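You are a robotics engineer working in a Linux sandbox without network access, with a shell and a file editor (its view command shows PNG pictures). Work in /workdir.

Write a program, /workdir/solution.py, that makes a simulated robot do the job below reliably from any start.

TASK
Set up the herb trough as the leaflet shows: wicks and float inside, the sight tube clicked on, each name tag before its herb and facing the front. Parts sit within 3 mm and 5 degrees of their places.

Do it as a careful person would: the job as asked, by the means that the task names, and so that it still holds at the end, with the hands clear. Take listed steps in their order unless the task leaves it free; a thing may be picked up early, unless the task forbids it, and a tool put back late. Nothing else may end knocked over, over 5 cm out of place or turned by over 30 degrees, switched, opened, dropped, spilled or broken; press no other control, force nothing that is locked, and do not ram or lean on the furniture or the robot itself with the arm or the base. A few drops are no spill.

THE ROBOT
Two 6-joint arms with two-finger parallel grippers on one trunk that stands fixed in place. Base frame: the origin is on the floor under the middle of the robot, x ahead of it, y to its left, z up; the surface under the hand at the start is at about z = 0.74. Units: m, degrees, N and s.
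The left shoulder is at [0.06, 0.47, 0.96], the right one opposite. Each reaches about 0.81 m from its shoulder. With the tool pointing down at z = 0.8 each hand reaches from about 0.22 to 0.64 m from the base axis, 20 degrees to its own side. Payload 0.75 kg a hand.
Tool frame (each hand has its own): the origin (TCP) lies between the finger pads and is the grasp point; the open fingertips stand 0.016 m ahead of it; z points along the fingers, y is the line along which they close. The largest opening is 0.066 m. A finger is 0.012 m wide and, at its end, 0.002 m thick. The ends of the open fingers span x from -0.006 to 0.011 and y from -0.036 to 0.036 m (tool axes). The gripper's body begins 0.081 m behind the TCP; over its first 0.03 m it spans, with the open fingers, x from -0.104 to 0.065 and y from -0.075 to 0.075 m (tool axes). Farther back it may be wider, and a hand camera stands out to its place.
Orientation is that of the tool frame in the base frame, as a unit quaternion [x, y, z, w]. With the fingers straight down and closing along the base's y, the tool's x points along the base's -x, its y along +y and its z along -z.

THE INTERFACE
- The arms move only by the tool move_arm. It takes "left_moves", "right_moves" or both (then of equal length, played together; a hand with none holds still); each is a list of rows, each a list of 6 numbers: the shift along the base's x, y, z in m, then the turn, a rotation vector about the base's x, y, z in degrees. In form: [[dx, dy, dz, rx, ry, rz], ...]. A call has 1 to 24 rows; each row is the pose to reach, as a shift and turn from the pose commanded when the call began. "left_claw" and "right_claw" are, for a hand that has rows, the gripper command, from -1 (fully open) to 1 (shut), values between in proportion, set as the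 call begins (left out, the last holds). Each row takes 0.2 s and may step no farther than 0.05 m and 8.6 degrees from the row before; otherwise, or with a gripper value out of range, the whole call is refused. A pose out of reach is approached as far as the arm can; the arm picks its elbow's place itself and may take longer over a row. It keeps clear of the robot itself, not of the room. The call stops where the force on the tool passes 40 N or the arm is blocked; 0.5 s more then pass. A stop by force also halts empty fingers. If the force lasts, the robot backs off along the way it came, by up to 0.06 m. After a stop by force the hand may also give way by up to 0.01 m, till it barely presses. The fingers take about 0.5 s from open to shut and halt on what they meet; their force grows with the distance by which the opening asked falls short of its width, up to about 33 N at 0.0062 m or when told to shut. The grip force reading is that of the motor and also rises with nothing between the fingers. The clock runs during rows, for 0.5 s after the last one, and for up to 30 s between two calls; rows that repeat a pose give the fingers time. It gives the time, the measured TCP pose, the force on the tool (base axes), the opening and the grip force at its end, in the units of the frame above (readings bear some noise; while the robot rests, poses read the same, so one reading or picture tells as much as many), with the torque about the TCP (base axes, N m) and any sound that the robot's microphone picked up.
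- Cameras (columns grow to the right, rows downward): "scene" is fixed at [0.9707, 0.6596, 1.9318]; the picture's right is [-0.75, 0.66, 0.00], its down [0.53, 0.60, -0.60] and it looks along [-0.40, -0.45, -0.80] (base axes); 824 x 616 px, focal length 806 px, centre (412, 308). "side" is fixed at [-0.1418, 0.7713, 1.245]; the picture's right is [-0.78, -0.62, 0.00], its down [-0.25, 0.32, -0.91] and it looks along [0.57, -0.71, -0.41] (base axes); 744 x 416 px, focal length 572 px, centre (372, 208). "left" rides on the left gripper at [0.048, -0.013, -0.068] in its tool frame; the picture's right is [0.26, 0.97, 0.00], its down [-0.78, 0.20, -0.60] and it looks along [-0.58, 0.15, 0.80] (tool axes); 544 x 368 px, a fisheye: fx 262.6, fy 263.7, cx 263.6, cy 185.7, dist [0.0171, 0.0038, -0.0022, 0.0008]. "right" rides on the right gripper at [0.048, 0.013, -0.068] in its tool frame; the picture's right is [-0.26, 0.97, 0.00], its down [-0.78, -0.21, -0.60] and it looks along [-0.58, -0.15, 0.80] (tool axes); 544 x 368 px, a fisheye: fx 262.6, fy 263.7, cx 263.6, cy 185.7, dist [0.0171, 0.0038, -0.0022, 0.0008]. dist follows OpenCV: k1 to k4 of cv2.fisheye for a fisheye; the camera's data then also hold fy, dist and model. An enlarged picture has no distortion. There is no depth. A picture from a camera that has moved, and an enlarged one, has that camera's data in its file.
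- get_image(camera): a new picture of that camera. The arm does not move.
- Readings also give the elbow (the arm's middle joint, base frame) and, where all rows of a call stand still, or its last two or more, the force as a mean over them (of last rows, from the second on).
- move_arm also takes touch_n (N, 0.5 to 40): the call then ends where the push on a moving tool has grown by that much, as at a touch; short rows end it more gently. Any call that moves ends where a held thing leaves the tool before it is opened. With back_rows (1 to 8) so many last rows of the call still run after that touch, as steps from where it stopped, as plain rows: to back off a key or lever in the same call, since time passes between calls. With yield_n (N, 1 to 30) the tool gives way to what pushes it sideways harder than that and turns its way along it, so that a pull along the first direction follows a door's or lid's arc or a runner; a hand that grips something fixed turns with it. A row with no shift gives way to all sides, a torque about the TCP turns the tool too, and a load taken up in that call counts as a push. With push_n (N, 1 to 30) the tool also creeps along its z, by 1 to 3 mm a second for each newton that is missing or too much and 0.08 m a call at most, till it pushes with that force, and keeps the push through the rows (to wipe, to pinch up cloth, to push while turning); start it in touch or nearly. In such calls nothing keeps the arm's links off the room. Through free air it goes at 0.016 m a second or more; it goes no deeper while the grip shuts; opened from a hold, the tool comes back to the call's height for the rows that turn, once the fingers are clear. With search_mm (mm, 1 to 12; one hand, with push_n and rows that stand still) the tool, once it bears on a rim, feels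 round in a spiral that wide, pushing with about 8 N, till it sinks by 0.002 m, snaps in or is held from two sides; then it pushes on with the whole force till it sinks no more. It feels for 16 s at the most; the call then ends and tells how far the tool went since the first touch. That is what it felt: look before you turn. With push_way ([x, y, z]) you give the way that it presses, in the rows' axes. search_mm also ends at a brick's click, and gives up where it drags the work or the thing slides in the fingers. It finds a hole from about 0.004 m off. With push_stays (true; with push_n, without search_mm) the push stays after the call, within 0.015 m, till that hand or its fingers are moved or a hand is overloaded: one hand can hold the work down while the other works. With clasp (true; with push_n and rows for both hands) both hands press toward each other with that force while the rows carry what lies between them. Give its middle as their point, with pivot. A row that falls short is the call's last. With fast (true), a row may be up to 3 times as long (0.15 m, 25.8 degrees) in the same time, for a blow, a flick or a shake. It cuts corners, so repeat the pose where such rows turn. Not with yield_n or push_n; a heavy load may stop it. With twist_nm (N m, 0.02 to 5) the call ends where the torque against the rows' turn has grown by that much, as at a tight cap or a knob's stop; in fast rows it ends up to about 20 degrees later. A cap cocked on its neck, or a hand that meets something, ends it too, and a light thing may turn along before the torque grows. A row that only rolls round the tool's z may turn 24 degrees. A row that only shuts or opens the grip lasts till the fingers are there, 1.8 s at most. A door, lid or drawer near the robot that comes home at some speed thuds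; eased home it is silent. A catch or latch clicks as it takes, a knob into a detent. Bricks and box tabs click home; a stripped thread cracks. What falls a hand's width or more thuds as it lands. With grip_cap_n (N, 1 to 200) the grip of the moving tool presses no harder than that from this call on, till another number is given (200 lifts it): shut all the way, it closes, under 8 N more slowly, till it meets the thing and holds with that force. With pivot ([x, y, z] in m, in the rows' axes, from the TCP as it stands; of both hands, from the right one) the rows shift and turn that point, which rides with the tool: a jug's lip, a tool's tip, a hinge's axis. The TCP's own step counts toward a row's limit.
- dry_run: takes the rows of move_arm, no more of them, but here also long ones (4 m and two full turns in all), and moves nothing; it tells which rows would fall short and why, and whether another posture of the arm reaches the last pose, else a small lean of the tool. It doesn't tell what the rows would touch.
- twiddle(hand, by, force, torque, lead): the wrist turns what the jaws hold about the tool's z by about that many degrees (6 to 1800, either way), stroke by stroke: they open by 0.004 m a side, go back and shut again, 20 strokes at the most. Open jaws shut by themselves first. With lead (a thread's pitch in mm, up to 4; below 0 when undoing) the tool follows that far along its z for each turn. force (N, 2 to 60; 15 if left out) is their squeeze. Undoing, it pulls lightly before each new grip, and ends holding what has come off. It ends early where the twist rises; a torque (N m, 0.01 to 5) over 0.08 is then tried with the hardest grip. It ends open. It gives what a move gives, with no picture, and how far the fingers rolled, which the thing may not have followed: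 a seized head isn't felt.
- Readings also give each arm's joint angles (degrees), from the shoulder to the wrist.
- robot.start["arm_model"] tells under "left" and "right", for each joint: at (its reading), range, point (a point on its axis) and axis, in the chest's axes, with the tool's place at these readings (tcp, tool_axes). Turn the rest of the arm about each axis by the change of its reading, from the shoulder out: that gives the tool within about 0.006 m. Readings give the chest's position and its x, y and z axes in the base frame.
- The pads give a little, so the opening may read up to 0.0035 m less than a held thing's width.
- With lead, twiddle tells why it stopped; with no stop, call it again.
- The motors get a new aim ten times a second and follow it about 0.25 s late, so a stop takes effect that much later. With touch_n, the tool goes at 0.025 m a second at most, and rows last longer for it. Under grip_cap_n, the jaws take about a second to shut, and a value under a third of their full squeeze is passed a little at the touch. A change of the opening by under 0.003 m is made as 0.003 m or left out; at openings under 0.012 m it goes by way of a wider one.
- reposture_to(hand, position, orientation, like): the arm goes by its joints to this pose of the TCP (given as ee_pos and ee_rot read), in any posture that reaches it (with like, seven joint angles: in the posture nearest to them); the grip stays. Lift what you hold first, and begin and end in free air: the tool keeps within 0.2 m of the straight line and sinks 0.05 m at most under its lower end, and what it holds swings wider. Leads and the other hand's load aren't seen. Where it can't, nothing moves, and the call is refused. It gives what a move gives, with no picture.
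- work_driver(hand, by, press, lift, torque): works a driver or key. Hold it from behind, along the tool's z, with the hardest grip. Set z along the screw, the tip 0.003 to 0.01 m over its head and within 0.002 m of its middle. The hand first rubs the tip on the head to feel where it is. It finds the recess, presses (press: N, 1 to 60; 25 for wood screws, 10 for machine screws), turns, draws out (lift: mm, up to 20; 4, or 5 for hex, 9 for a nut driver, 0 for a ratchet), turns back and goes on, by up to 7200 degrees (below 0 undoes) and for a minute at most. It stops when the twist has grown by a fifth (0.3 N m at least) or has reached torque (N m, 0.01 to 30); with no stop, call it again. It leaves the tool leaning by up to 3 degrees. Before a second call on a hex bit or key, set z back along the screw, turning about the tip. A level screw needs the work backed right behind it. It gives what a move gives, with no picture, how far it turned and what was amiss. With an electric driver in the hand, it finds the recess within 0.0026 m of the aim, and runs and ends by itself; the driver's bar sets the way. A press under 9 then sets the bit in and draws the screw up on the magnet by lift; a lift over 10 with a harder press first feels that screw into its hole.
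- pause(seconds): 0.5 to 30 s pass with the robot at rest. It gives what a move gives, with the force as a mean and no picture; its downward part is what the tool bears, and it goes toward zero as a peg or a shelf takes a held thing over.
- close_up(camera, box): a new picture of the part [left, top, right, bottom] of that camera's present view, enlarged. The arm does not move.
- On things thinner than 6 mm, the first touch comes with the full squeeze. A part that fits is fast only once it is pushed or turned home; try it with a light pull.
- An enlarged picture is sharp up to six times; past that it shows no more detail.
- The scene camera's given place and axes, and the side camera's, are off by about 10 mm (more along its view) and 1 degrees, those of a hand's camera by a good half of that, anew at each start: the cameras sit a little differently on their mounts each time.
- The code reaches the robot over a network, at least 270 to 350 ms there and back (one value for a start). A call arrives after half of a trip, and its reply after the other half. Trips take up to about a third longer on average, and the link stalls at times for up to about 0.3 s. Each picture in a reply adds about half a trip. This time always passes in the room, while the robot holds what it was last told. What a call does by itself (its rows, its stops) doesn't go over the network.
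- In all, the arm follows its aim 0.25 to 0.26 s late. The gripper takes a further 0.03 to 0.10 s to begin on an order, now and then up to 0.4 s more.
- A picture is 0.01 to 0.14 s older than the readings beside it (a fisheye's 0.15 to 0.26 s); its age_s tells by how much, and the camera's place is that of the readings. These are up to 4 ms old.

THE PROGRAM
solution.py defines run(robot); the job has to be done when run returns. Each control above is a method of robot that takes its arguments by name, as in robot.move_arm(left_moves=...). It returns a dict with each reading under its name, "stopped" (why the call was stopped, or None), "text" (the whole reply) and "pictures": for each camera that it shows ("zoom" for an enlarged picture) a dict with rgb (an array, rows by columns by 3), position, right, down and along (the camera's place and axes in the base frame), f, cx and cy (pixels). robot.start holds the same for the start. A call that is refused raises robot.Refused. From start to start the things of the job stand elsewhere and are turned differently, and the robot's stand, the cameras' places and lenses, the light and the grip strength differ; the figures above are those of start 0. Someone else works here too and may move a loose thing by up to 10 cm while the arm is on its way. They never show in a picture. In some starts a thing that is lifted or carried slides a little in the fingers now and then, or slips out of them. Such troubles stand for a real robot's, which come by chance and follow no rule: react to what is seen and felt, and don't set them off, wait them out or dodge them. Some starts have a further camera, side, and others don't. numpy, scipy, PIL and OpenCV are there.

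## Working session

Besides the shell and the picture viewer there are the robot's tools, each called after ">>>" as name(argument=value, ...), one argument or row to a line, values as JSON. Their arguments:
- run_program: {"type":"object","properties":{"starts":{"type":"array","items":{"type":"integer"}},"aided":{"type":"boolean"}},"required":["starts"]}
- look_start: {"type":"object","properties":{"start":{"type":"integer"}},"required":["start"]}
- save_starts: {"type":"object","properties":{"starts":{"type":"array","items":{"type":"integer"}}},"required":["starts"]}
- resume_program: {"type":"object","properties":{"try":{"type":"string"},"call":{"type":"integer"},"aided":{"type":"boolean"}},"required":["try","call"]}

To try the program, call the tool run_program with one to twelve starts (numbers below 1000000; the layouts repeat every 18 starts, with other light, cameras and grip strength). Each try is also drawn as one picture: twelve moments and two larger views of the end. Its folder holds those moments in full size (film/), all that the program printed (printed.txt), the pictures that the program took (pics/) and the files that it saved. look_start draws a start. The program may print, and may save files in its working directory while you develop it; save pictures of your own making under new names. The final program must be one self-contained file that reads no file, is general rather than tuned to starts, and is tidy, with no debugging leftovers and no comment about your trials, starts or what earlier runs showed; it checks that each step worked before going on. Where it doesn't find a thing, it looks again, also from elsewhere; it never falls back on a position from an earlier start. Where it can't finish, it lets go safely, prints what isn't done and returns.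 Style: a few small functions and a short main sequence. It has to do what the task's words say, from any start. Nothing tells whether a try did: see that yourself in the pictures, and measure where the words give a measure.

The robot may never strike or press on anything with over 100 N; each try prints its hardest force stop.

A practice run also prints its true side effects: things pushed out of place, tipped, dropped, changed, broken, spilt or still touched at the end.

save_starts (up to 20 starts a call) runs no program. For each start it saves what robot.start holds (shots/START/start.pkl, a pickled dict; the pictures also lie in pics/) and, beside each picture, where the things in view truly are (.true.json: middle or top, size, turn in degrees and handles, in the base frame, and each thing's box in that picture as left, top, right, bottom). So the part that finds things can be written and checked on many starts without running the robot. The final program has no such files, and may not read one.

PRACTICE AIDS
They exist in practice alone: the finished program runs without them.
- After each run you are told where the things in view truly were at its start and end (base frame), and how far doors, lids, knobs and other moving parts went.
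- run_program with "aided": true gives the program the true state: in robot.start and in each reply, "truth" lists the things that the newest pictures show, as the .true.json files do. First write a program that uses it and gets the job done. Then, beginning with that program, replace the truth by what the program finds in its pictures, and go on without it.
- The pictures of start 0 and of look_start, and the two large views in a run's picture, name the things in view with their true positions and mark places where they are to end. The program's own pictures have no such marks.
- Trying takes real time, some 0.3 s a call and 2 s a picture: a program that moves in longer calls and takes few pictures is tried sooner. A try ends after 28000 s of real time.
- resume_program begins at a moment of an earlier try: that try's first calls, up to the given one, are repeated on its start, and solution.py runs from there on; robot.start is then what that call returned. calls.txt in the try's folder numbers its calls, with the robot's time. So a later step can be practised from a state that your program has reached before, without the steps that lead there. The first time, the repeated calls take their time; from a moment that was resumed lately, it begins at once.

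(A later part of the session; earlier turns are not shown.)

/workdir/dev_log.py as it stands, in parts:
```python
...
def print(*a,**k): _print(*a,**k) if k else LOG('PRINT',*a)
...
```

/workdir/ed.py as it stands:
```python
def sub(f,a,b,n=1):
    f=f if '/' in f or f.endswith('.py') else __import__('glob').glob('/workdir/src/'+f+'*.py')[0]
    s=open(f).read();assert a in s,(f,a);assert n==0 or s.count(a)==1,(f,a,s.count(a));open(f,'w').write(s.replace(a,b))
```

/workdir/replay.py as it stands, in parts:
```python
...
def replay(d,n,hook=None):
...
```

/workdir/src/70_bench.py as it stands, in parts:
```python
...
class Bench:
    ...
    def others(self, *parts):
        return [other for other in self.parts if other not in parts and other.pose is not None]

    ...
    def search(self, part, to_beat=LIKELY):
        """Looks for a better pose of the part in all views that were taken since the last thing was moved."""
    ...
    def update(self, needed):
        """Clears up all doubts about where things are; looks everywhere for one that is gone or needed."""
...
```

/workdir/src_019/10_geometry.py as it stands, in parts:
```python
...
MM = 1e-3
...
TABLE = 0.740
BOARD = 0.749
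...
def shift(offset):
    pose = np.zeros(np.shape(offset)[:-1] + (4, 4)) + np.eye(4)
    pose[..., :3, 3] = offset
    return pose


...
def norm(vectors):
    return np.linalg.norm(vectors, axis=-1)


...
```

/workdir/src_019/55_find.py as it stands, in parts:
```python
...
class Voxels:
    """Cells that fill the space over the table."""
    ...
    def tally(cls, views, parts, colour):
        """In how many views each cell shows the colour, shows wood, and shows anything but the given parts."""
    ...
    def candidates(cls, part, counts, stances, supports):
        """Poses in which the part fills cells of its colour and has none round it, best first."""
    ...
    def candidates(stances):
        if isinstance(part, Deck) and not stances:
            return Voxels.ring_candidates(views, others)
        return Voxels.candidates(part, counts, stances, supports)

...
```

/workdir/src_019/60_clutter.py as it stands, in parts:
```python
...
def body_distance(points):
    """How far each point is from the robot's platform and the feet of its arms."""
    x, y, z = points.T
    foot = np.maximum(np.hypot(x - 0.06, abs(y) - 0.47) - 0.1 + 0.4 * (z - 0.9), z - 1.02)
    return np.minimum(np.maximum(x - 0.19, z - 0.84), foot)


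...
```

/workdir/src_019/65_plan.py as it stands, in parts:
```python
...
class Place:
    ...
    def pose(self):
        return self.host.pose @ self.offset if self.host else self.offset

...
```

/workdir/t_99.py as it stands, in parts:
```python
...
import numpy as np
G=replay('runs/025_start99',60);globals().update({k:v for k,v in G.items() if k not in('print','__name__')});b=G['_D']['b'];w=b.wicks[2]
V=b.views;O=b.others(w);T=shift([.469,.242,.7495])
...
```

```bash
cd /workdir && cat src/35_arm.py src/65_plan.py src/60_clutter.py; cat replay.py build.py
```

```text
# ---------------------------------------------------------------- moving an arm

ROW_UNITS = np.array([1, 1, 1, DEG, DEG, DEG])
REST = (0.28, 0.40, 1.02, 0, 0)
SURVEY = [(0.27, 0.42, 1.02, 20, -12), (0.40, 0.40, 1.02, 55, 3), (0.55, 0.42, 1.01, 20, 0), (0.44, 0.34, 0.96, -30, -15),
          (0.57, 0.28, 1.00, -20, 8), (0.40, 0.22, 0.96, 25, 15), (0.27, 0.22, 1.02, -40, -15), (0.27, 0.04, 1.00, -15, -8),
          (0.38, 0.02, 0.95, -95, 20), (0.44, 0.06, 1.00, 0, 15), (0.55, 0.06, 0.97, -45, 28), (0.55, 0.13, 1.00, -80, 27),
          (0.52, 0.26, 0.95, 50, 35), (0.52, 0.36, 0.94, -10, 37)]


class Arm:
    """One arm. Its commands lead the wanted joint angles by what weight and friction take away."""
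    FRICTION = np.array([0.20, 0.70, 0.42, 0.13, 0.13, 0.26]) * DEG
    SOFTNESS = np.array([0.165, 0.165, 0.165, 0.55, 0.55, 0.55]) * DEG  # for each N m

    def __init__(self, robot, name):
        self.robot, self.name, self.reading = robot, name, robot.start
        self.side = 1 if name == 'left' else -1
        self.shoulder = np.add(robot.start['arm_model'][name]['point'][1], robot.start['chest position'])
        self.nominal = self.chain = Chain(self.shoulder)
        self.lens = robot.start['pictures'][name]
        self.read_mount = self.mount = inv(self.read_pose()) @ reported_camera(self.lens)
        self.command = shift(self.holding_command()[:3, 3]) @ turn('y', np.pi)  # the pose from which rows count
        self.friction = self.FRICTION
        self.load = self.hold = None  # the part in the hand, and its pose in the tool's frame
        self.tried = []  # the tool poses that the present step has used so far

    def read_pose(self):
        pose = shift(self.reading[self.name + '_ee_pos'])
        pose[:3, :3] = Rotation.from_quat(self.reading[self.name + '_ee_rot']).as_matrix()
        return pose

    @property
    def joints(self):
        return self.nominal.joints(self.read_pose())

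    @property
    def tool(self):
        return self.chain.tool(self.joints)

    @property
    def gap(self):
        return self.reading[self.name + '_finger_gap']

    def posture(self, x, y, z, heading, lean):
        """Joint angles for a tool pose given for the left arm (angles in degrees), mirrored for the right one."""
        pose = shift([x, self.side * y, z]) @ turn('z', self.side * heading * DEG) @ turn('y', np.pi - lean * DEG)
        return self.chain.joints(pose)

    def sag(self, joints, push=0):
        """How far each joint gives under the arm's weight while the tool pushes down with that force."""
        nudged = joints + 1e-4 * np.eye(7, 6)
        tool = self.nominal.tool(nudged)
        energy = 8.9 * self.nominal.elbow(nudged)[:, 2, 3] + 10.8 * tool[:, 2] @ [-0.007, 0, -0.139, 1]
        energy -= push * tool[:, 2, 3]
        return self.SOFTNESS * (energy[:6] - energy[6]) / 1e-4

    def holding_command(self, push=0):
        """The command by which the robot keeps the arm where it is, as it does after a stop."""
        return self.nominal.tool(self.joints + 0.8 * self.sag(self.joints, push))

    def order(self, rows, **options):
        """Gives the robot one move; returns why it was cut short, if it was."""
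        try:
            self.reading = self.robot.move_arm(**{self.name + '_moves': rows}, **options)
        except self.robot.Refused as refusal:
            raise Failed(f'a move of the {self.name} arm was refused: {refusal}') from None
        text, part = self.reading['text'], self.load
        stop = self.reading['stopped'] or 'out of reach' * ('out of reach' in text)
        self.command = self.holding_command() if stop else moved(self.command, np.multiply(rows[-1], ROW_UNITS))
        if part and any('snap' in line or 'click' in line for line in text.splitlines() if line.startswith('heard')):
            part.fast = True
        if part and ('left the tool' in stop or self.gap < MM):
            part.pose, self.load = self.tool @ self.hold, None
            part.pose[2, 3] = BOARD
            raise Failed(f'the {part.name} slipped from the fingers')
        return stop

    def send(self, poses, **options):
        for first in range(0, len(poses), 24):
            stop = self.order([(difference(self.command, pose) / ROW_UNITS).tolist() for pose in poses[first:first + 24]], **options)
            if stop:
                raise Failed(f'the {self.name} arm was stopped: {stop}')

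    def feel(self, force):
        """Feels round for the opening under the load, and pushes it in with that force."""
        if not self.order([[0] * 6] * 3, push_n=force, search_mm=5, push_way=[0, 0, -1]):
            self.command = self.holding_command(push=8)
        DEBUG('feel', self)

    def follow(self, path, speed=0.18, push=0, gap=None, start=None):
        """Moves through a list of joint angles, and ends pushing down with the given force."""
        aims, before, way = [], self.joints if start is None else start, np.zeros(6)
        for joints in path:
            if abs(joints - before).max() > 0:
                way = np.clip((joints - before) / (0.06 * DEG), -1, 1) ** 3
            lead = way * self.friction
            between = self.subdivide(before, joints, speed * 0.2)
            aims += [step + self.sag(step) + lead for step in between]
            before = joints
        aims += [joints + self.sag(joints, force) + lead for force in np.linspace(0, push, 2 + int(push / 3))[1:]]
        aims = [self.nominal.joints(self.command)] + aims
        poses = self.nominal.tool(np.concatenate([self.subdivide(a, b, 0.048, 8.4) for a, b in zip(aims, aims[1:])]))
        self.send(poses, **({} if gap is None else {self.name + '_claw': 1 - 2 * gap / WIDEST}))
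        return way

    def subdivide(self, start, end, length, degrees=7):
        for count in itertools.count(1):
            steps = np.linspace(start, end, count + 1)
            change = np.diff(self.nominal.tool(steps), axis=0)
            turned = np.linalg.norm(change[:, :3, :3], axis=(1, 2)).max() / np.sqrt(2)
            if norm(change[:, :3, 3]).max() < length and turned < degrees * DEG:
                return steps[1:]

    def glide(self, path, **options):
        """Follows a path through free air, and learns from where it ends how far each joint trails."""
        way = np.trunc(self.follow(path, **options))
        short = np.clip(path[-1] - self.joints, -DEG, DEG) * abs(way)
        self.friction = np.clip(self.friction + 0.2 * way * short, 0.5 * self.FRICTION, 1.3 * self.FRICTION + 0.1 * DEG)
        self.command = self.nominal.tool(self.nominal.joints(self.command) - 0.28 * short)

    def line(self, goal):
        """Joint angles along the straight way from here to a tool pose."""
        start = self.tool
        step = difference(start, goal)
        shares = np.linspace(0, 1, 2 + int(norm(step[:3]) / 0.02))[1:]
        path = self.chain.joints(np.array([moved(start, share * step) for share in shares]))
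        if not self.chain.allows(path, slack=5 * DEG).all():
            raise Failed(f'the {self.name} arm does not reach there')
        return path

    def settle(self, goal, point, across, upward, angle=1.2 * DEG, rounds=7):
        """Brings a point that rides with the tool to its place; the wrist, having least friction, does the last bit."""
        tolerance = np.array([across, across, upward, angle, angle, angle])

        def error(joints):
            return difference(self.chain.tool(joints) @ shift(point), goal @ shift(point)) / tolerance

        for _ in range(rounds):
            now = self.joints
            if abs(error(now)).max() < 1 or self.reading[self.name + '_contact_force'][2] > 15:
                break
            wrist = now + np.r_[0, 0, 0, solve(lambda x: 3 * error(now + np.r_[0, 0, 0, x * DEG]), np.zeros(3), 2) * DEG]
            self.glide([wrist if abs(error(wrist)).max() < 0.9 else self.chain.joints(goal)])

    def lower(self, goal):
        """Goes straight down in short steps, to a tool pose or till the load bears on something."""
        top = max((self.tool - goal)[2, 3], 0)
        heights = np.linspace(top, 0, 2 + int(top / (5 * MM)))
        path = self.chain.joints(shift(heights[:, None] * Z) @ goal)
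        for start, joints, height in zip(path, path[1:], heights[1:]):
            self.follow([joints], speed=0.03, start=start)
            DEBUG('lower', (self.tool - goal)[2, 3] - height)
            if (self.tool - goal)[2, 3] > height + 5 * MM:
                break

    def set_gap(self, gap, **options):
        self.send([self.command] * 4, **{self.name + '_claw': 1 - 2 * gap / WIDEST}, **options)

    def look(self, points=None):
        """An enlarged picture round some points, or a wide one."""
        centre, half = np.array([self.lens['cx'], 0]), 175
        if points is not None:
            local = apply(inv(self.tool @ self.mount), points)
            pixels = unit(local[:, :2]) * np.arccos(unit(local)[:, 2:]) * self.lens['f']
            pixels = np.clip(pixels + [self.lens['cx'], self.lens['cy']], 0, self.lens['rgb'].shape[1::-1])
            centre, half = (pixels.min(0) + pixels.max(0)) / 2, np.clip(np.ptp(pixels, axis=0).max() / 2 + 15, 50, half)
        centre = np.clip(centre, half, np.array(self.lens['rgb'].shape[1::-1]) - half)
        box = np.r_[centre - half, centre + half].astype(int).tolist()
        return View(self, self.robot.close_up(camera=self.name, box=box)['pictures']['zoom'])


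# ---------------------------------------------------------------- planning

Move = collections.namedtuple('Move', 'arm grip start end first_symmetry last_symmetry')


class Place:
    """Where a part can rest: a pose on the table, or one within a host part.

    The part comes straight down from the height of lift, and meets a narrow opening at the height of each gate.
    """

    def __init__(self, offset, host=None, gates=(0.0,), lift=0.03):
        self.offset, self.host, self.gates, self.lift = offset, host, gates, lift

    @property
    def pose(self):
        return self.host.pose @ self.offset if self.host else self.offset

    def holds(self, part):
        local = inv(self.pose) @ part.pose @ part.symmetries
        step = difference(shift(part.middle), local[local.trace(0, 1, 2).argmax()] @ shift(part.middle))
        DEBUG('holds', part, step)
        return norm(step[:2]) < 3 * MM and abs(step[2]) < 4 * MM and norm(step[3:5]) < part.play and abs(step[5]) < 6 * DEG


def withdrawn(tools, distance):
    """Tool poses raised as steeply as it goes without the fingers brushing what lies between them."""
    closing = tools[..., :3, 1]
    return shift(distance * unit(Z - closing * closing[..., 2:])) @ tools


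def posture_cost(arm, tools, lift):
    """How awkward each tool pose is to reach and to rise from; infinite where the arm cannot."""
    costs = np.full(tools.shape[:-2], np.inf)
    likely = (tools[..., 2, 2] < -0.45) & (norm(tools[..., :3, 3] - Chain.HAND * tools[..., :3, 2] - arm.shoulder) < 0.61)
    tools = tools[likely]
    cost = 0.8 * (1 + tools[:, 2, 2]) + abs(tools[:, 2, 1])
    cost += sum(0.6 * np.exp(-(((tools - old) * [2, 2, 2, 12]) ** 2).sum((1, 2))) for old in arm.tried)
    for distance in (0, lift):
        joints = arm.chain.joints(withdrawn(tools, distance))
        spare = np.minimum(joints - Chain.LIMITS[0], Chain.LIMITS[1] - joints).min(1)
        folded = joints[:, 4] + 25 * DEG * np.maximum(-np.cos(joints[:, 5]), 0) > 127 * DEG
        straight = np.maximum(([50, 25] - joints[:, [2, 4]] / DEG) / [13, 25], 0)
        cost += np.where((spare < 0) | folded, np.inf, 0.2 * np.maximum(1 - spare / (12 * DEG), 0) ** 2 + norm(straight) ** 2)
    costs[likely] = cost
    return costs


def nearness_cost(hand, distances):
    """How risky it is that the points of a hand come that near to something; infinite where it is too near."""
    share = (distances / np.clip((16 * MM - hand[:, 2]) / 8, MM, 10 * MM)).min(-1)
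    return np.where(share < 0.45, np.inf, 0.5 * np.maximum(1.8 - share, 0) ** 2)


def hand_sweep(arm, grip, tools, lift):
    """The points of the open hand at each tool pose and on the way up from it."""
    return np.array([carried(withdrawn(tools, distance), hand_points(arm.side, grip.opening)) for distance in (0, lift / 2, lift)])


def plan_moves(part, holds, start, stops, goals, others, clutter):
    """The cost and the moves of the best way to one of the goals, with the part set down at some stops if need be."""
    places = [start, *stops, *goals]
    turned = np.array([part.symmetries @ grip.tool for _, grip in holds])

    @functools.cache
    def stance_cost(*up):
        hands, floor = [hand_points(arm.side, grip.width) for arm, grip in holds], (part.skin @ up).min()
        return np.array([0.5 + grip.cost / 2 + nearness_cost(hand, carried(tools, hand) @ up - floor)
                         for (_, grip), tools, hand in zip(holds, turned, hands)])

    costs = np.array([stance_cost(*place.pose[2, :3].round(3)) for place in places])
    for (k, place), arm in itertools.product(enumerate(places), {arm for arm, _ in holds}):
        usable = np.isfinite(costs[k]) & [[holder is arm] for holder, _ in holds]
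        costs[k, usable] += posture_cost(arm, place.pose @ turned[usable], place.lift)
    least, checked = costs.min(2), set()
    while True:
        total, chain = cheapest_chain(least, len(goals))
        unchecked = {(k, h) for first, h, last in chain for k in (first, last)} - checked
        if not unchecked:
            return total, [Move(*holds[h], places[first], places[last], *part.symmetries[costs[[first, last], h].argmin(1)])
                           for first, h, last in chain]
        for k, h in unchecked:
            (arm, grip), usable = holds[h], np.isfinite(costs[k, h])
            points = hand_sweep(arm, grip, places[k].pose @ turned[h, usable], places[k].lift)
            costs[k, h, usable] += nearness_cost(hand_points(arm.side, grip.opening), clearance(points, others, clutter, 0.02).min(0))
            least[k, h] = costs[k, h].min()
        checked |= unchecked


def cheapest_chain(costs, goals):
    """Given the cost of each hold (columns) at each place (rows, goals last), the best chain of (place, hold, next place)."""
    totals, chains = np.r_[0, np.full(len(costs) - 1, np.inf)], [[]] * len(costs)
    for _ in range(4):
        taking = totals[:, None] + costs
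        leaving = taking.min(0) + costs
        starts, holds, new = taking.argmin(0), leaving.argmin(1), leaving.min(1)
        chains = [chains[starts[h]] + [(starts[h], h, k)] if new[k] < totals[k] else chains[k] for k, h in enumerate(holds)]
        totals = np.minimum(totals, new)
    best = totals[-goals:].argmin() - goals
    return totals[best], chains[best]


def plan_path(arm, start, end, points, parts, clutter):
    """Joint angles that lead the given points of the tool's frame to the end, no higher than it takes to stay clear."""

    def raised(joints, height, inward):
        tool = arm.chain.tool(joints)
        way = Z + inward * unit((arm.shoulder - tool[:3, 3]) * [1, 1, 0])
        return np.clip(arm.chain.joints(shift(height * way) @ tool), *Chain.LIMITS) if height else joints

    heights = sorted(itertools.product((0, 0.04, 0.08, 0.13, 0.2), repeat=2), key=sum)
    best, best_merit = None, -np.inf
    for detour, (first, second), inward in itertools.product(([], [arm.posture(*REST)]), heights, (0.2, 0.8)):
        path = [start, raised(start, first, inward), *detour, raised(end, second, inward), end]
        steps = np.concatenate([np.linspace(a, b, 2 + int(abs((b - a) * [1, 1, 1, 0.5, 0.5, 0.3]).max() / 0.05))
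                                for a, b in zip(path, path[1:])])
        swept = carried(arm.chain.tool(steps), points)
        free = np.minimum(clearance(swept, parts, clutter), swept[..., 2] - BOARD - 0.008)
        wanted = np.minimum(0.03, np.minimum(*[free[k] + 0.1 * norm(swept - swept[k]) for k in (0, -1)]))
        merit = ((free - wanted) / np.maximum(wanted, 4 * MM)).min()
        if merit > best_merit + 0.05:
            best, best_merit = path[1:], merit
        if merit > -0.25:
            break
    if best_merit < -0.9:
        raise Failed(f'no free way was found for the {arm.name} arm')
    return best


def resting_places(part, others, clutter):
    """Free places on the table where the part may be set down."""
    stances, places = [] if isinstance(part, Tag) else [np.eye(4)], []
    if abs(part.pose[2, 2]) < 0.7:
        stances += list(SPINS[::3] @ max(part.stances[1:], key=lambda stance: stance[2, :3] @ part.pose[2, :3]))
    for stance in stances:
        stance = shift(apply(stance, part.middle) * [-1, -1, 0]) @ stance
        poses = shift(clutter.bare_spots) @ stance
        free = clearance(carried(poses, part.skin[::3]), others, clutter).min(1) > 0.025
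        spots = clutter.bare_spots[free & (clutter.bare_spots[:, 0] < 0.7)]
        for region, spacing in ((abs(spots[:, 1]) < 0.2, 0.025), (abs(spots[:, 1]) >= 0.2, 0.06)):
            if region.any():
                chosen = spread_out(spots[region], spacing if stance[2, 2] > 0.5 else 2.5 * spacing)
                places += [Place(shift(spot) @ stance) for spot in chosen]
    return places


def viewpoints(part, arms, others, clutter, count):
    """Arms and tool poses from which a hand camera sees the part well, from different sides."""
    middle, points = apply(part.pose, part.middle), apply(part.pose, part.skin[::1 + len(part.skin) // 30])
    headings, leans, distances = grid(np.arange(0, 360, 30) * DEG, np.arange(-30, 46, 15) * DEG, [0.09, 0.15, 0.24]).T
    tools = shift(middle) @ turn('z', headings) @ turn('y', np.pi - leans)
    tools = tools @ shift((distances[:, None] + 0.5 * part.radius) * [0.12, 0, -1])
    options = []
    for arm in arms:
        costs = posture_cost(arm, tools, 0) + 4 * distances
        usable = np.isfinite(costs)
        if usable.any():
            usable[usable] = clearance(carried(tools[usable], hand_points(arm.side, WIDEST)), [part, *others], clutter).min(1) > 0.025
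        for tool, cost in zip(tools[usable], costs[usable]):
            eye = apply(tool, arm.mount[:3, 3])
            options.append((in_sight(eye, points, others).mean() ** 2 / (1 + cost) + 0.01, unit(eye - middle), arm, tool))
    chosen = []
    while options and len(chosen) < count:
        _, way, *choice = max(options, key=lambda option: option[0])
        chosen.append(choice)
        options = [(merit * min(norm(other - way) / 0.7, 1), other, *rest) for merit, other, *rest in options]
    return sorted(chosen, key=lambda choice: (choice[0].tool[2, 3], choice[0].chain.joints(choice[1])[5]))


# ---------------------------------------------------------------- what else is on the table

class Clutter:
    """Everything that is neither wood nor a part of the job, and where the table is bare."""
    CELL = 6 * MM

    def __init__(self, views, parts):
        _, wood, seen = Voxels.tally(views, parts, 'wood')
        filled = np.cumprod(seen // 4 >= wood, 2).sum(2) * (seen[..., 0] > 1)
        filled = ndimage.grey_closing(ndimage.median_filter(filled, 3)[::2, ::2], 9)
        filled[filled == Voxels.SIZE[2]] = 60
        xs, ys = (Voxels.ORIGIN[k] + np.arange(2 * Voxels.SIZE[k]) * self.CELL / 4 for k in (0, 1))
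        spots = grid(xs[::4], ys[::4], [TABLE])
        for part in parts:
            if isinstance(part, Trough):
                filled *= part.pieces[0].distance(apply(inv(part.pose), spots)).reshape(filled.shape) > 0.01
        for row, x in enumerate(xs[::4]):  # what faces the robot is low or, like the leaflet, leans back
            filled[row] = np.minimum(filled[row], filled[row - 1] + 3) * (x > 0.2)
        self.distances = (ndimage.distance_transform_edt(np.arange(70) >= filled[..., None]) - 0.5) * self.CELL
        wooden = np.flatnonzero((wood[..., 0] > 0.6 * seen[..., 0]).sum(0) > 30)
        self.sides = ys[2 * wooden[[0, -1]]] + [-0.08, 0.08]  # beyond the table's ends there may be unseen walls
        table, board = (self.agreement(views, xs, ys, height)[::4, ::4] for height in (TABLE, BOARD))
        bare = spots[ndimage.distance_transform_edt((table > board) & (table > 0.1)).ravel() * self.CELL > 0.03]
        surely_table = ndimage.binary_erosion(table > 0.45 * table.max(), iterations=2)  # a wooden floor may agree weakly
        edges = ConvexHull(spots[surely_table.ravel(), :2]).equations
        self.bare_spots = bare[(bare[:, :2] @ edges[:, :2].T + edges[:, 2]).max(1) < -0.05]

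    @staticmethod
    def agreement(views, xs, ys, height):
        """How alike the grain is in all views, if it lies at that height."""
        total = squares = count = 0
        for view in views:
            detail, usable = np.clip(grain(view, xs, ys, height), -2, 2)
            total, squares, count = total + detail, squares + detail ** 2, count + usable
        likeness = cv2.blur(total ** 2 - squares, (11, 11)) / cv2.blur(squares * (count - 1) + 2, (11, 11))
        return cv2.GaussianBlur(likeness, (0, 0), 8)

    def distance(self, points):
        mapped = ndimage.map_coordinates(self.distances, (points - Voxels.ORIGIN).T / self.CELL, order=1, mode='nearest')
        return np.min([mapped, points[:, 1] - self.sides[0], self.sides[1] - points[:, 1]], 0)


def body_distance(points):
    """How far each point is from the robot's platform and the feet of its arms."""
    x, y, z = points.T
    foot = np.maximum(np.hypot(x - 0.06, abs(y) - 0.47) - 0.1 + 0.4 * (z - 0.9), z - 1.02)
    return np.minimum(np.maximum(x - 0.19, z - 0.84), foot)


def clearance(points, parts, clutter=None, enough=0.03):
    """How far each point is from the nearest part and, if clutter is given, from that and the robot's body."""
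    flat = points.reshape(-1, 3)
    distances = np.full(len(flat), enough)
    if clutter:
        distances = np.min([distances, clutter.distance(flat), body_distance(flat)], 0)
    for part in parts:
        near = np.flatnonzero(norm(flat - apply(part.pose, part.middle)) < part.radius + enough)
        local = apply(inv(part.pose), flat[near])
        for piece in part.solids if len(near) else []:
            close = ((local > piece.low - enough) & (local < piece.high + enough)).all(1)
            distances[near[close]] = np.minimum(distances[near[close]], piece.distance(local[close]))
    return distances.reshape(points.shape[:-1])
# dev only: replays a recorded run through its own solution.py up to call N; leaves the globals in G
import sys,os,pickle
os.environ['OPENBLAS_NUM_THREADS']='1'
sys.path.insert(0,'/workdir')
from rec import Replay,End
def replay(d,n,hook=None):
    d=os.path.abspath(d);G={'__name__':'sol'};exec(compile(open(d+'/solution.py').read(),d+'/solution.py','exec'),G)
    R=Replay(d);R.L=R.L[:n+1];o='/tmp/replay_'+d.split('/')[-1];os.makedirs(o,exist_ok=True);os.chdir(o)
    def cal(arms,V):
        for a,(c,m,rm) in zip(arms,pickle.load(open(d+'/cal.pkl','rb'))): a.chain=G['Chain'](a.shoulder);a.chain.__dict__=c;a.mount=m;a.read_mount=rm
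        for v in V: v.locate()
    G['calibrate']=cal
    if hook: hook(G)
    try: G['run'](R)
    except End: pass
    os.chdir('/workdir');return G
import glob,sys,re
s=''.join(open(f).read() for f in sorted(glob.glob('/workdir/src/[0-9]*.py')))
if len(sys.argv)==1: s=re.sub(r'(?m)^ *(DEBUG\(.*|robot = WRAP\(robot\))\n','',s);assert 'DEBUG' not in s and 'WRAP' not in s
for d in sys.argv[1:]: s+='\n\n'+open(d).read()
open('/workdir/solution.py','w').write(s);compile(s,'solution.py','exec');print(s.count('\n'),'lines')
```

```bash
cd /workdir && python3 - <<'E'
from ed import sub
sub('55',"""            cells = cells[votes.take(cells @ cls.STRIDES, mode='clip') >= (0.1 if size < 0.06 else 0.01 if size < 0.2 else 0)]
""","""            cells = cells[votes.take(cells @ cls.STRIDES, mode='clip') >= (0.1 if size < 0.06 else 0.01 if size < 0.2 else 0)]
            cells = cells[body_distance(cls.ORIGIN + cells * cls.CELL) > 5 * MM]
""")
E
cat > t_99b.py <<'E'
from replay import replay
import numpy as np
G=replay('runs/025_start99',60)
exec(compile(open('src/55_find.py').read(),'f','exec'),G)
globals().update({k:v for k,v in G.items() if k not in('print','__name__')});b=G['_D']['b'];w=b.wicks[2]
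V=b.views;O=b.others(w);T=shift([.469,.242,.7495])
counts=Voxels.tally(V,O,'pale');C=Voxels.candidates(w,counts,w.stances[:1],[TABLE,BOARD+MM,b.deck.pose[2,3]+15*MM])
print(len(C),[(k,(c[:3,3]-T[:3,3]).round(3)) for k,c in enumerate(C) if norm(c[:3,3]-T[:3,3])<.03])
print([c[:3,3].round(2).tolist() for c in C[:25]])
print(b.search(w), w.pose[:3,3] if w.pose is not None else None)
E
time python3 t_99b.py 2>&1 | tail -5
```

```text
36 [(12, array([-0.001,  0.001,  0.   ])), (22, array([ 0.002,  0.001, -0.01 ]))]
[[0.83, 0.39, 0.74], [0.83, 0.39, 0.75], [0.82, 0.39, 0.77], [0.56, 0.32, 0.74], [0.74, 0.38, 0.74], [0.56, 0.32, 0.75], [0.55, 0.33, 0.77], [0.8, 0.47, 0.77], [0.74, -0.22, 0.75], [0.56, 0.3, 0.75], [0.74, -0.08, 0.77], [0.75, 0.38, 0.75], [0.47, 0.24, 0.75], [0.8, 0.49, 0.75], [0.75, -0.22, 0.77], [0.8, 0.46, 0.75], [0.74, -0.07, 0.75], [0.81, 0.5, 0.74], [0.75, 0.41, 0.75], [0.64, 0.18, 0.75], [0.64, 0.2, 0.74], [0.83, 0.44, 0.77], [0.47, 0.24, 0.74], [0.61, 0.34, 0.75], [0.8, 0.42, 0.77]]
0.9406392694063926 [0.46890943 0.24249692 0.74941535]
real	0m29.369s
user	0m31.462s
sys	0m1.644s
```

```bash
cd /workdir && python3 build.py dev_log.py && cat par.sh && (time ./par.sh fake.py runs/016_start46 runs/016_start50:3) 2>&1 | tail -30
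```

```text
1838 lines
#!/bin/bash
# par.sh script args... : runs the script on each arg, two at a time
s=$1; shift; printf '%s\n' "$@" | xargs -P2 -n1 timeout 500 python3 $s 2>&1
{'The trough stands nearer to the robot than it did.': 1, 'The herb trough is set up.': 1}
{'[slip] wick': 1, 'Trying again: the wick slipped from the fingers.': 1, '[slip] basil tag': 1, 'Trying again: the basil tag slipped from the fingers.': 1, '[slip] chives tag': 1, 'Trying again: the chives tag slipped from the fingers.': 1, 'The trough stands nearer to the robot than it did.': 1, 'The herb trough is set up.': 1}

real	1m29.609s
user	2m18.167s
sys	0m0.:00s
```

```bash
cd /workdir && cat src/10_geometry.py src/20_shapes.py src/30_view.py
```

```text
"""Sets up the self-watering herb trough with two arms and their hand cameras.

Lengths are in metres and angles in radians; a pose is a 4 x 4 matrix in the base frame.
"""
import collections
import contextlib
import copy
import functools
import itertools

import cv2
import numpy as np
from scipy import ndimage
from scipy.spatial import ConvexHull
from scipy.spatial.transform import Rotation

MM = 1e-3
DEG = np.pi / 180
X, Y, Z = np.eye(3)
TABLE = 0.740
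BOARD = 0.749
WIDEST = 0.066


class Failed(Exception):
    """A step did not work."""


class Hopeless(Exception):
    """A step did not work, and trying again would not help."""


# ---------------------------------------------------------------- geometry

def turn(axis, angle):
    """Poses turned about the x, y or z axis; angle may be an array."""
    i, j = {'x': (1, 2), 'y': (2, 0), 'z': (0, 1)}[axis]
    pose = np.zeros(np.shape(angle) + (4, 4)) + np.eye(4)
    pose[..., i, i] = pose[..., j, j] = np.cos(angle)
    pose[..., j, i] = np.sin(angle)
    pose[..., i, j] = -np.sin(angle)
    return pose


def shift(offset):
    pose = np.zeros(np.shape(offset)[:-1] + (4, 4)) + np.eye(4)
    pose[..., :3, 3] = offset
    return pose


def motion(step):
    """The pose given by a shift and a rotation vector."""
    pose = shift(step[:3])
    pose[:3, :3] = cv2.Rodrigues(np.array(step[3:], float))[0]
    return pose


def difference(start, end):
    """The shift and the rotation vector, in base axes, that lead from one pose to another."""
    spin = Rotation.from_matrix(end[:3, :3] @ start[:3, :3].T).as_rotvec()
    return np.r_[end[:3, 3] - start[:3, 3], spin]


def moved(pose, step):
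    """The pose after a shift and a turn about its own origin, both in base axes."""
    return shift(pose[:3, 3]) @ motion(step) @ shift(-pose[:3, 3]) @ pose


def apply(pose, points):
    return points @ pose[:3, :3].T + pose[:3, 3]


def carried(poses, points):
    """Where the points are for each of several poses."""
    return points @ poses[..., :3, :3].swapaxes(-1, -2) + poses[..., None, :3, 3]


def norm(vectors):
    return np.linalg.norm(vectors, axis=-1)


def unit(vectors):
    return vectors / (norm(vectors)[..., None] + 1e-12)


def grid(*axes):
    """Every combination of the given coordinates, one to a row."""
    return np.stack(np.meshgrid(*axes, indexing='ij'), -1).reshape(-1, len(axes))


def scatter(count, dimensions):
    """Points spread evenly between -1 and 1, the first one in the middle."""
    return (np.arange(count)[:, None] * np.sqrt([2, 3, 5, 7, 11, 13][:dimensions]) + 0.5) % 1 * 2 - 1


inv = np.linalg.inv


class Chain:
    """Kinematics of one arm, with errors in its joint zeros, its mounting and its link lengths."""
    SPREAD = np.r_[np.array([1, 1, 1, 4, 4, 4]) * DEG, [1.5 * MM] * 3, [0.5 * DEG] * 3, [0.4 * MM] * 2]
    LIMITS = np.array([[-165, -95, 22, -120, 8, -163], [165, 66, 168, 120, 119, 163]]) * DEG
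    CRANK = np.arctan2(0.05955, 0.3)
    HAND = 0.1998

    def __init__(self, shoulder, errors=0 * SPREAD):
        self.zeros = errors[:6]
        self.base = shift(shoulder) @ motion(errors[6:12])
        self.upper, self.fore = errors[12:] + [np.hypot(0.05955, 0.3), 0.3]

    def elbow(self, joints):
        a = (joints + self.zeros).T
        upper_arm = turn('y', a[1] + self.CRANK) @ shift(self.upper * Z)
        return self.base @ turn('z', a[0]) @ upper_arm @ turn('y', a[2] - self.CRANK)

    def tool(self, joints):
        a = (joints + self.zeros).T
        wrist = turn('z', a[3]) @ turn('y', a[4]) @ turn('z', a[5])
        return self.elbow(joints) @ shift(self.fore * Z) @ wrist @ shift(self.HAND * Z)

    def joints(self, tool):
        local = inv(self.base) @ tool
        x, y, z = (local[..., :3, 3] - self.HAND * local[..., :3, 2]).T
        cosine = (x * x + y * y + z * z - self.upper ** 2 - self.fore ** 2) / (2 * self.upper * self.fore)
        bend = np.arccos(np.clip(cosine, -1, 1))
        waist = np.arctan2(y, x)
        lean = np.arctan2(np.hypot(x, y), z)
        lean = lean - np.arctan2(self.fore * np.sin(bend), self.upper + self.fore * np.cos(bend))
        w = turn('y', -lean - bend) @ turn('z', -waist) @ local
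        return np.stack([waist, lean - self.CRANK, bend + self.CRANK,
                         np.arctan2(w[..., 1, 2], w[..., 0, 2]), np.arccos(np.clip(w[..., 2, 2], -1, 1)),
                         np.arctan2(w[..., 2, 1], -w[..., 2, 0])], -1) - self.zeros

    def allows(self, joints, slack=0):
        return ((joints > self.LIMITS[0] - slack) & (joints < self.LIMITS[1] + slack)).all(-1)


# ---------------------------------------------------------------- shapes, given in mm

def ring(z, radius, half_x=0, half_y=0, at=(0, 0)):
    """A level circle, or a rectangle whose corners have that radius."""
    angles = (np.arange(4)[:, None] + np.linspace(0, 1, 6 if radius < 15 else 10)) * np.pi / 2
    corners = np.maximum([half_x - radius, half_y - radius], 0) * [[1, 1], [-1, 1], [-1, -1], [1, -1]]
    points = (corners[:, None] + radius * np.stack([np.cos(angles), np.sin(angles)], -1)).reshape(-1, 2)
    return np.c_[points + at, np.full(len(points), z)]


def lathe(*profile, at=(0, 0)):
    return np.concatenate([ring(z, radius, at=at) for z, radius in profile])


def spread_out(points, spacing):
    """A few of the points, such that none of the rest is farther than that from them."""
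    chosen, nearest = [], 1 + norm(points - points.mean(0))
    while nearest.max() > spacing:
        chosen.append(nearest.argmax())
        nearest = np.minimum(nearest, norm(points - points[chosen[-1]]))
    return points[chosen]


class Piece:
    """A convex piece. One with a colour is looked for in pictures; a solid one hides things and is kept clear of."""

    def __init__(self, colour, corners, solid=True):
        self.corners = np.unique(np.round(corners, 6), axis=0) * MM
        self.low, self.high = self.corners.min(0), self.corners.max(0)
        self.flat = self.low[2] == self.high[2]
        self.colour, self.solid = colour, solid and not self.flat
        if not self.flat:
            self.hull = ConvexHull(self.corners)
            self.faces = np.unique(self.hull.equations.round(5), axis=0)

    def distance(self, points):
        """About how far outside the points lie, in the piece's own frame; below zero inside."""
        return (points @ self.faces[:, :3].T + self.faces[:, 3]).max(-1)

    def hides(self, eye, points):
        """Whether the piece lies between the eye and each point, in the piece's own frame."""
        start = self.faces[:, :3] @ eye + self.faces[:, 3] + 0.1 * MM
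        rate = (points - eye) @ self.faces[:, :3].T + 1e-12
        cut = -start / rate
        return np.where(rate < 0, cut, 0).max(1, initial=0) < np.where(rate > 0, cut, 1).min(1, initial=1)

    def skin(self, spacing):
        """Points all over the surface, no farther than that from each other."""
        parts = min(30, 2 + int(norm(self.high - self.low) / spacing))
        shares = grid(*[range(parts + 1)] * 3)
        points = shares[shares.sum(1) == parts] / parts @ self.corners[self.hull.simplices]
        return spread_out(points.reshape(-1, 3), spacing)


def finger_sections(gap, levels):
    """Corners of the cross-sections of both fingers, in the tool's frame."""
    table = np.array([(-80, -24, 22, 8, 27), (-53, -32, 32, 7, 27), (-35, -25, 26, 5, 25), (16, -4, 8, 0, 2)])
    bounds = np.array([np.interp(levels, table[:, 0], column) for column in table.T]).T
    finger = np.concatenate([grid(np.linspace(*row[1:3], 5), row[3:5], row[:1]) for row in bounds]) * MM + gap / 2 * Y
    return np.array([finger, finger * [1, -1, 1]])


@functools.cache
def hand_body(side):
    """Points on the rail, camera, motor, bracket and wrist of a hand, in the tool's frame."""
    blocks = [grid([-24, 14], [-75, 75], [-103, -76]), grid([40, 67], [-16 - 13 * side, 16 - 13 * side], [-96, -68]),
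              grid([-62, 45], [-22, 22], [-132, -100]),
              [(x, y, z) for x, z in ((-63, -114), (-105, -94), (-116, -118), (-75, -138)) for y in (-27, 27)],
              grid([-38, 38], [-30, 30], [-230, -132])]
    return spread_out(np.concatenate([Piece(None, corners).skin(6 * MM) for corners in blocks]), 10 * MM)


@functools.lru_cache
def hand_points(side, gap):
    return np.r_[finger_sections(gap, np.linspace(-72, 16, 12)).reshape(-1, 3), hand_body(side)]


POT_PLACES = [(-100, 14.5), (-20, 14.5), (60, 14.5)]
TAG_PLACES = [(-100, -40), (-20, -40), (60, -40)]
GAUGE_PLACE = (118, 22)
HERBS = {'basil': 'white', 'chives': 'yellow', 'sage': 'blue'}
SPINS = turn('z', np.arange(0, 360, 10) * DEG)
PAD = np.array([2, 0, 10]) * MM  # the middle of the fingertips, in the tool's frame

Grip = collections.namedtuple('Grip', 'tool width opening cost')


def grips(point, width, leans, spins=(0,), cost=0.0):
    """Ways to pinch a part at a point, with the tool leaning by so many degrees from the part's upright."""
    return [Grip(shift(np.multiply(point, MM)) @ turn('z', spin * DEG) @ turn('y', np.pi - lean * DEG) @ shift(-PAD),
                 width * MM, min((width + 12) * MM, WIDEST), cost + min((lean - 5) / 45, 1, key=abs) ** 4)
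            for lean in leans for spin in spins]


def lying(radius):
    return shift(radius * MM * Z) @ turn('y', np.pi / 2)


class Part:
    """A thing of the job. Its origin is the middle of its foot."""
    stances = [np.eye(4)]  # the ways it may rest on a level surface
    symmetries = np.eye(4)[None]
    entry = np.zeros(3)  # the point that has to be aimed best
    play = 5 * DEG  # how far it may lean in its place
    sunk = 0.0  # how much of its foot is hidden in a socket
    fast = True  # false for a part that has yet to be clicked on
    LEANS = range(-60, 61, 5)
    ACROSS = (-120, -105, -90, -75, 75, 90, 105, 120)

    def __init__(self, name, pieces):
        self.name, self.pieces, self.colour, self.pose = name, pieces, pieces[0].colour, None
        self.solids = [piece for piece in pieces if piece.solid]
        self.skin = np.concatenate([piece.skin(4 * MM + 0.04 * norm(piece.high - piece.low)) for piece in self.solids])
        self.middle = (self.skin.min(0) + self.skin.max(0)) / 2
        self.radius = norm(self.skin - self.middle).max()

    @property
    def upright(self):
        return abs(self.pose[2, 2]) > 0.9


class Trough(Part):
    handles = [grip for x in range(-60, 61, 30) for grip in grips((x, -56.5, 64), 11.2, range(-40, 41, 10), (0, 180), abs(x) / 60)]
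    pushes = grips((-5, -76, 35), 50, range(20, 46, 5), [90])

    def __init__(self):
        pieces = [Piece('clay', np.r_[ring(0, 7, 149.6, 61.3), ring(74.3, 7, 149.7, 61.7)], solid=False),
                  Piece('dark', ring(74.3, 5, 146, 58))]
        for side in (1, -1):
            pieces += [Piece(None, grid([-146, 146], [side * 57, side * 61], [1, 74])),
                       Piece(None, grid([-146, 146], [side * 51, side * 57], [62, 68])),
                       Piece(None, grid([side * 145, side * 149], [-57, 57], [1, 74]))]
        for at in POT_PLACES:
            pieces += [Piece('light', ring(16, 10.5, at=at)), Piece('dark', ring(15.5, 6.6, at=at))]
        pieces += [Piece('light', ring(16.5, 17.3, at=GAUGE_PLACE)), Piece('dark', ring(16, 13.7, at=GAUGE_PLACE))]
        super().__init__('trough', pieces)


class Deck(Part):
    entry = np.r_[GAUGE_PLACE, 0] * MM / 2
    play = 0.9 * DEG
    grips = [grip for x, z, cost in ((20, 12.5, 0), (-60, 12.5, 0.5), (20, 14.5, 2), (-60, 14.5, 3))
             for side, lean in itertools.product((1, -1), range(-45, 46, 5))  # both edges of a finger are to touch its hole
             for grip in grips((x, 14 - side * lean / 25, z), 31, [lean], [90 * side], cost)]
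    handles = [grip for x, _ in POT_PLACES for grip in grips((x, -36.5, 10), 51, range(-30, 31, 10), (0, 180), abs(x) / 60)]

    def __init__(self):
        pieces = [Piece('grey', np.r_[ring(8, 7, 144.8, 57), ring(15, 7, 144.8, 57)]),
                  Piece(None, lathe((0, 7.5), (22.8, 7.5), at=GAUGE_PLACE)), Piece('any', ring(15.1, 11, at=(118, -28)))]
        for colour, hole, slot in zip(HERBS.values(), POT_PLACES, TAG_PLACES):
            pieces += [Piece(colour, ring(15.1, 33.7, at=hole)), Piece('dark', ring(15.1, 0, 7.4, 2.2, at=slot))]
        super().__init__('deck', pieces)


class Wick(Part):
    stances = [np.eye(4), lying(6)]
    symmetries = np.r_[SPINS, SPINS @ shift(41 * MM * Z) @ turn('y', np.pi)]
    grips = [*grips((0, 0, 31), 12, Part.LEANS), *grips((-2, 0, 22), 12, [90], cost=0.2),
             *grips((-4.2, 0, 22), 12, [70, 80], cost=1), *grips((4.2, 0, 22), 12, [-70, -80], cost=1),
             *grips((-4, 0, 32), 12, range(35, 70, 5), cost=0.3), *grips((4, 0, 32), 12, range(-65, -30, 5), cost=0.3)]

    def __init__(self):
        super().__init__('wick', [Piece('pale', lathe((0, 4.5), (1.5, 6), (39.5, 6), (41, 4.5)))])


class Float(Part):
    stances = [np.eye(4), lying(13)]
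    symmetries = SPINS
    grips = [*grips((0, 0, 76), 4.5, Part.LEANS), *grips((0, 0, 19), 26, [*Part.LEANS, *Part.ACROSS], cost=0.5)]

    def __init__(self):
        super().__init__('float', [Piece('pale', lathe((0, 11.5), (1.5, 13), (28.5, 13))),
                                   Piece('red', lathe((28.5, 2.3), (87, 2.3), (88.3, 1)))])


class Tube(Part):
    fast = False
    stances = [np.eye(4), lying(11)]
    symmetries = SPINS
    grips = grips((0, 0, 34), 22, [*Part.LEANS, *Part.ACROSS])

    def __init__(self):
        super().__init__('sight tube', [Piece('green', lathe((42, 11.1), (47.2, 11.1), (50, 8.3))),
                                        Piece('any', lathe((0, 11.1), (42, 11.1)))])


class Pot(Part):
    stances = [np.eye(4), lying(29.5)]
    symmetries = SPINS
    grips = [*grips((0, 0, 48), 58, [*Part.LEANS, *Part.ACROSS]),
             *grips((0, 0, 12), 48, [*range(-150, -85, 5), *range(90, 155, 5)], cost=1)]

    def __init__(self, herb):
        super().__init__(f'{herb} pot', [Piece(HERBS[herb], lathe((36, 29.5), (56, 29.5))),
                                         Piece(HERBS[herb], lathe((0, 20.3), (23, 25), (36, 25.5))),
                                         Piece('dark', ring(56.1, 26.5)),
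                                         Piece(None, lathe((56, 12), (78, 24), (108, 24), (114, 16)))])


class Tag(Part):
    sunk = 13 * MM
    stances = [np.eye(4), *(shift(2 * MM * Z) @ turn('x', np.array([np.pi, -np.pi]) / 2))]
    grips = [*grips((0, 0, 27), 4, Part.LEANS, (0, 180)), *grips((0, 0, 27), 44, Part.LEANS, (90, 270), 0.5),
             *(grip for side, spin in itertools.product((1, -1), (1, -1))  # for a tag that lies flat
               for y, z, leans in ((7.4, 32, np.arange(35, 61, 5)), (6.3, 28, np.array([75, 105])), (4.9, 25, np.array([90])))
               for grip in grips((0, -side * y, z), 44, side * spin * leans, [90 * spin], 1))]

    def __init__(self, herb):
        super().__init__(f'{herb} tag', [Piece(HERBS[herb], grid([-22, 22], [-2, 2], [13, 37])),
                                         Piece(HERBS[herb], grid([-7, 7], [-2, 2], [0, 13]))])


# ---------------------------------------------------------------- pictures

def tone(rgb, colour):
    """How much pixels look like a colour; above zero they count as it."""
    red, green, blue = np.moveaxis(np.log(rgb.astype(np.float32) + 8), -1, 0)
    u, v = red - green, green - blue
    return {
        'white': lambda: 0.34 - np.hypot(u - 0.08, v - 0.05) + 0.2 * np.minimum(green - 5, 0),
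        'grey': lambda: 0.2 - np.hypot(u + 0.04, v + 0.04) + 0.3 * np.minimum(green - 4.2, 0),
        'blue': lambda: -0.6 * u - 0.8 * v - 0.22,
        'yellow': lambda: np.minimum(v - 2.2 * u - 0.3, 4 * u + 0.5),
        'green': lambda: 2 * np.minimum(v, 0) - u - 0.15,
        'red': lambda: u - 1.3 * v - 0.25,
        'clay': lambda: u - 0.8 * v - 0.12,
        'wood': lambda: np.minimum(np.minimum(v - 0.24, v - 0.95 * u), 2.2 * u + 0.2 - v),
        'light': lambda: green,
        'dark': lambda: -green,
    }[colour.replace('pale', 'white')]()


def reported_camera(picture):
    pose = shift(picture['position'])
    axes = np.array([picture['right'], picture['down'], picture['along']]).T
    pose[:3, :3] = Rotation.from_matrix(axes).as_matrix()
    return pose


class View:
    """An enlarged, undistorted picture from a hand camera."""

    def __init__(self, arm, picture):
        self.arm, self.gap, self.rgb = arm, arm.gap, picture['rgb']
        self.focal, self.centre = picture['f'], np.array([picture['cx'], picture['cy']]) - 0.5
        self.reported = reported_camera(picture)
        self.read_mount = inv(arm.read_pose()) @ self.reported
        self.masks = {}
        self.locate()

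    def locate(self):
        self.joints = self.arm.nominal.joints(self.reported @ inv(self.arm.read_mount))
        self.tool = self.arm.chain.tool(self.joints)
        self.pose = self.tool @ self.arm.mount
        self.eye = self.pose[:3, 3]

    def unobscured(self):
        """The pixels that the hand's own fingers leave free."""
        free = np.ones(self.rgb.shape[:2], np.uint8)
        for finger in finger_sections(self.gap, np.linspace(-80, 16, 25)):
            points = apply(self.tool, (finger[:, None] + grid(*[[-MM, MM]] * 3)).reshape(-1, 3))
            pixels = self.pixels(points[self.depth(points) > 5 * MM])
            cv2.fillConvexPoly(free, cv2.convexHull(pixels.astype(np.int32)), 0)
        return free

    def beside(self, parts):
        """The pixels that neither the fingers nor the parts cover."""
        free = self.unobscured.copy()
        for points in (apply(part.pose, piece.corners) for part in parts for piece in part.solids):
            if self.depth(points).max() > 0.02:
                pixels = self.pixels(points[self.depth(points) > 0.02])
                cv2.fillConvexPoly(free, cv2.convexHull(pixels.astype(np.int32)), 0)
        return cv2.erode(free, np.ones((5, 5)))

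    def mask(self, colour):
        if colour not in self.masks:
            self.masks[colour] = np.packbits(tone(self.rgb, colour) > 0)
        return np.unpackbits(self.masks[colour], count=self.rgb[..., 0].size).reshape(self.rgb.shape[:2])

    def depth(self, points):
        return (points - self.eye) @ self.pose[:3, 2]

    def pixels(self, points):
        local = (points - self.eye) @ self.pose[:3, :3]
        return local[..., :2] / np.maximum(local[..., 2:], 5 * MM) * self.focal + self.centre

    def rays(self, pixels):
        """Lines of sight in the camera's axes."""
        return np.concatenate([(pixels - self.centre) / self.focal, np.ones_like(pixels[..., :1])], -1)

    def on_level(self, pixels, height):
        rays = self.rays(pixels) @ self.pose[:3, :3].T
        return self.eye + rays * (height - self.eye[2]) / np.minimum(rays[..., 2:], -1e-3)

    def frames(self, pixels, margin=3):
        return ((pixels > margin) & (pixels < np.array(self.rgb.shape[1::-1]) - 1 - margin)).all(-1)

    def colours(self, pixels):
        """The colours at a table of pixels."""
        return cv2.remap(self.rgb, pixels.astype(np.float32), None, cv2.INTER_LINEAR, borderMode=cv2.BORDER_REPLICATE)

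    def shows(self, points, parts):
        """Whether each point is in the picture, with neither a finger nor one of the parts before it."""
        pixels = self.pixels(points)
        seen = self.frames(pixels)
        seen[seen] = self.unobscured[tuple(pixels[seen].astype(int).T[::-1])] > 0
        seen[seen] = in_sight(self.eye, points[seen], parts)
        return seen


def in_sight(eye, points, parts):
    """Whether none of the parts lies between the eye and each point."""
    seen, ways = np.ones(len(points), bool), unit(points - eye)
    for part in parts:
        towards = apply(part.pose, part.middle) - eye
        near = (ways @ towards) ** 2 > towards @ towards - part.radius ** 2
        if near.any():
            local = inv(part.pose)
            for piece in part.solids:
                seen[near] &= ~piece.hides(apply(local, eye), apply(local, points[near]))
    return seen
```

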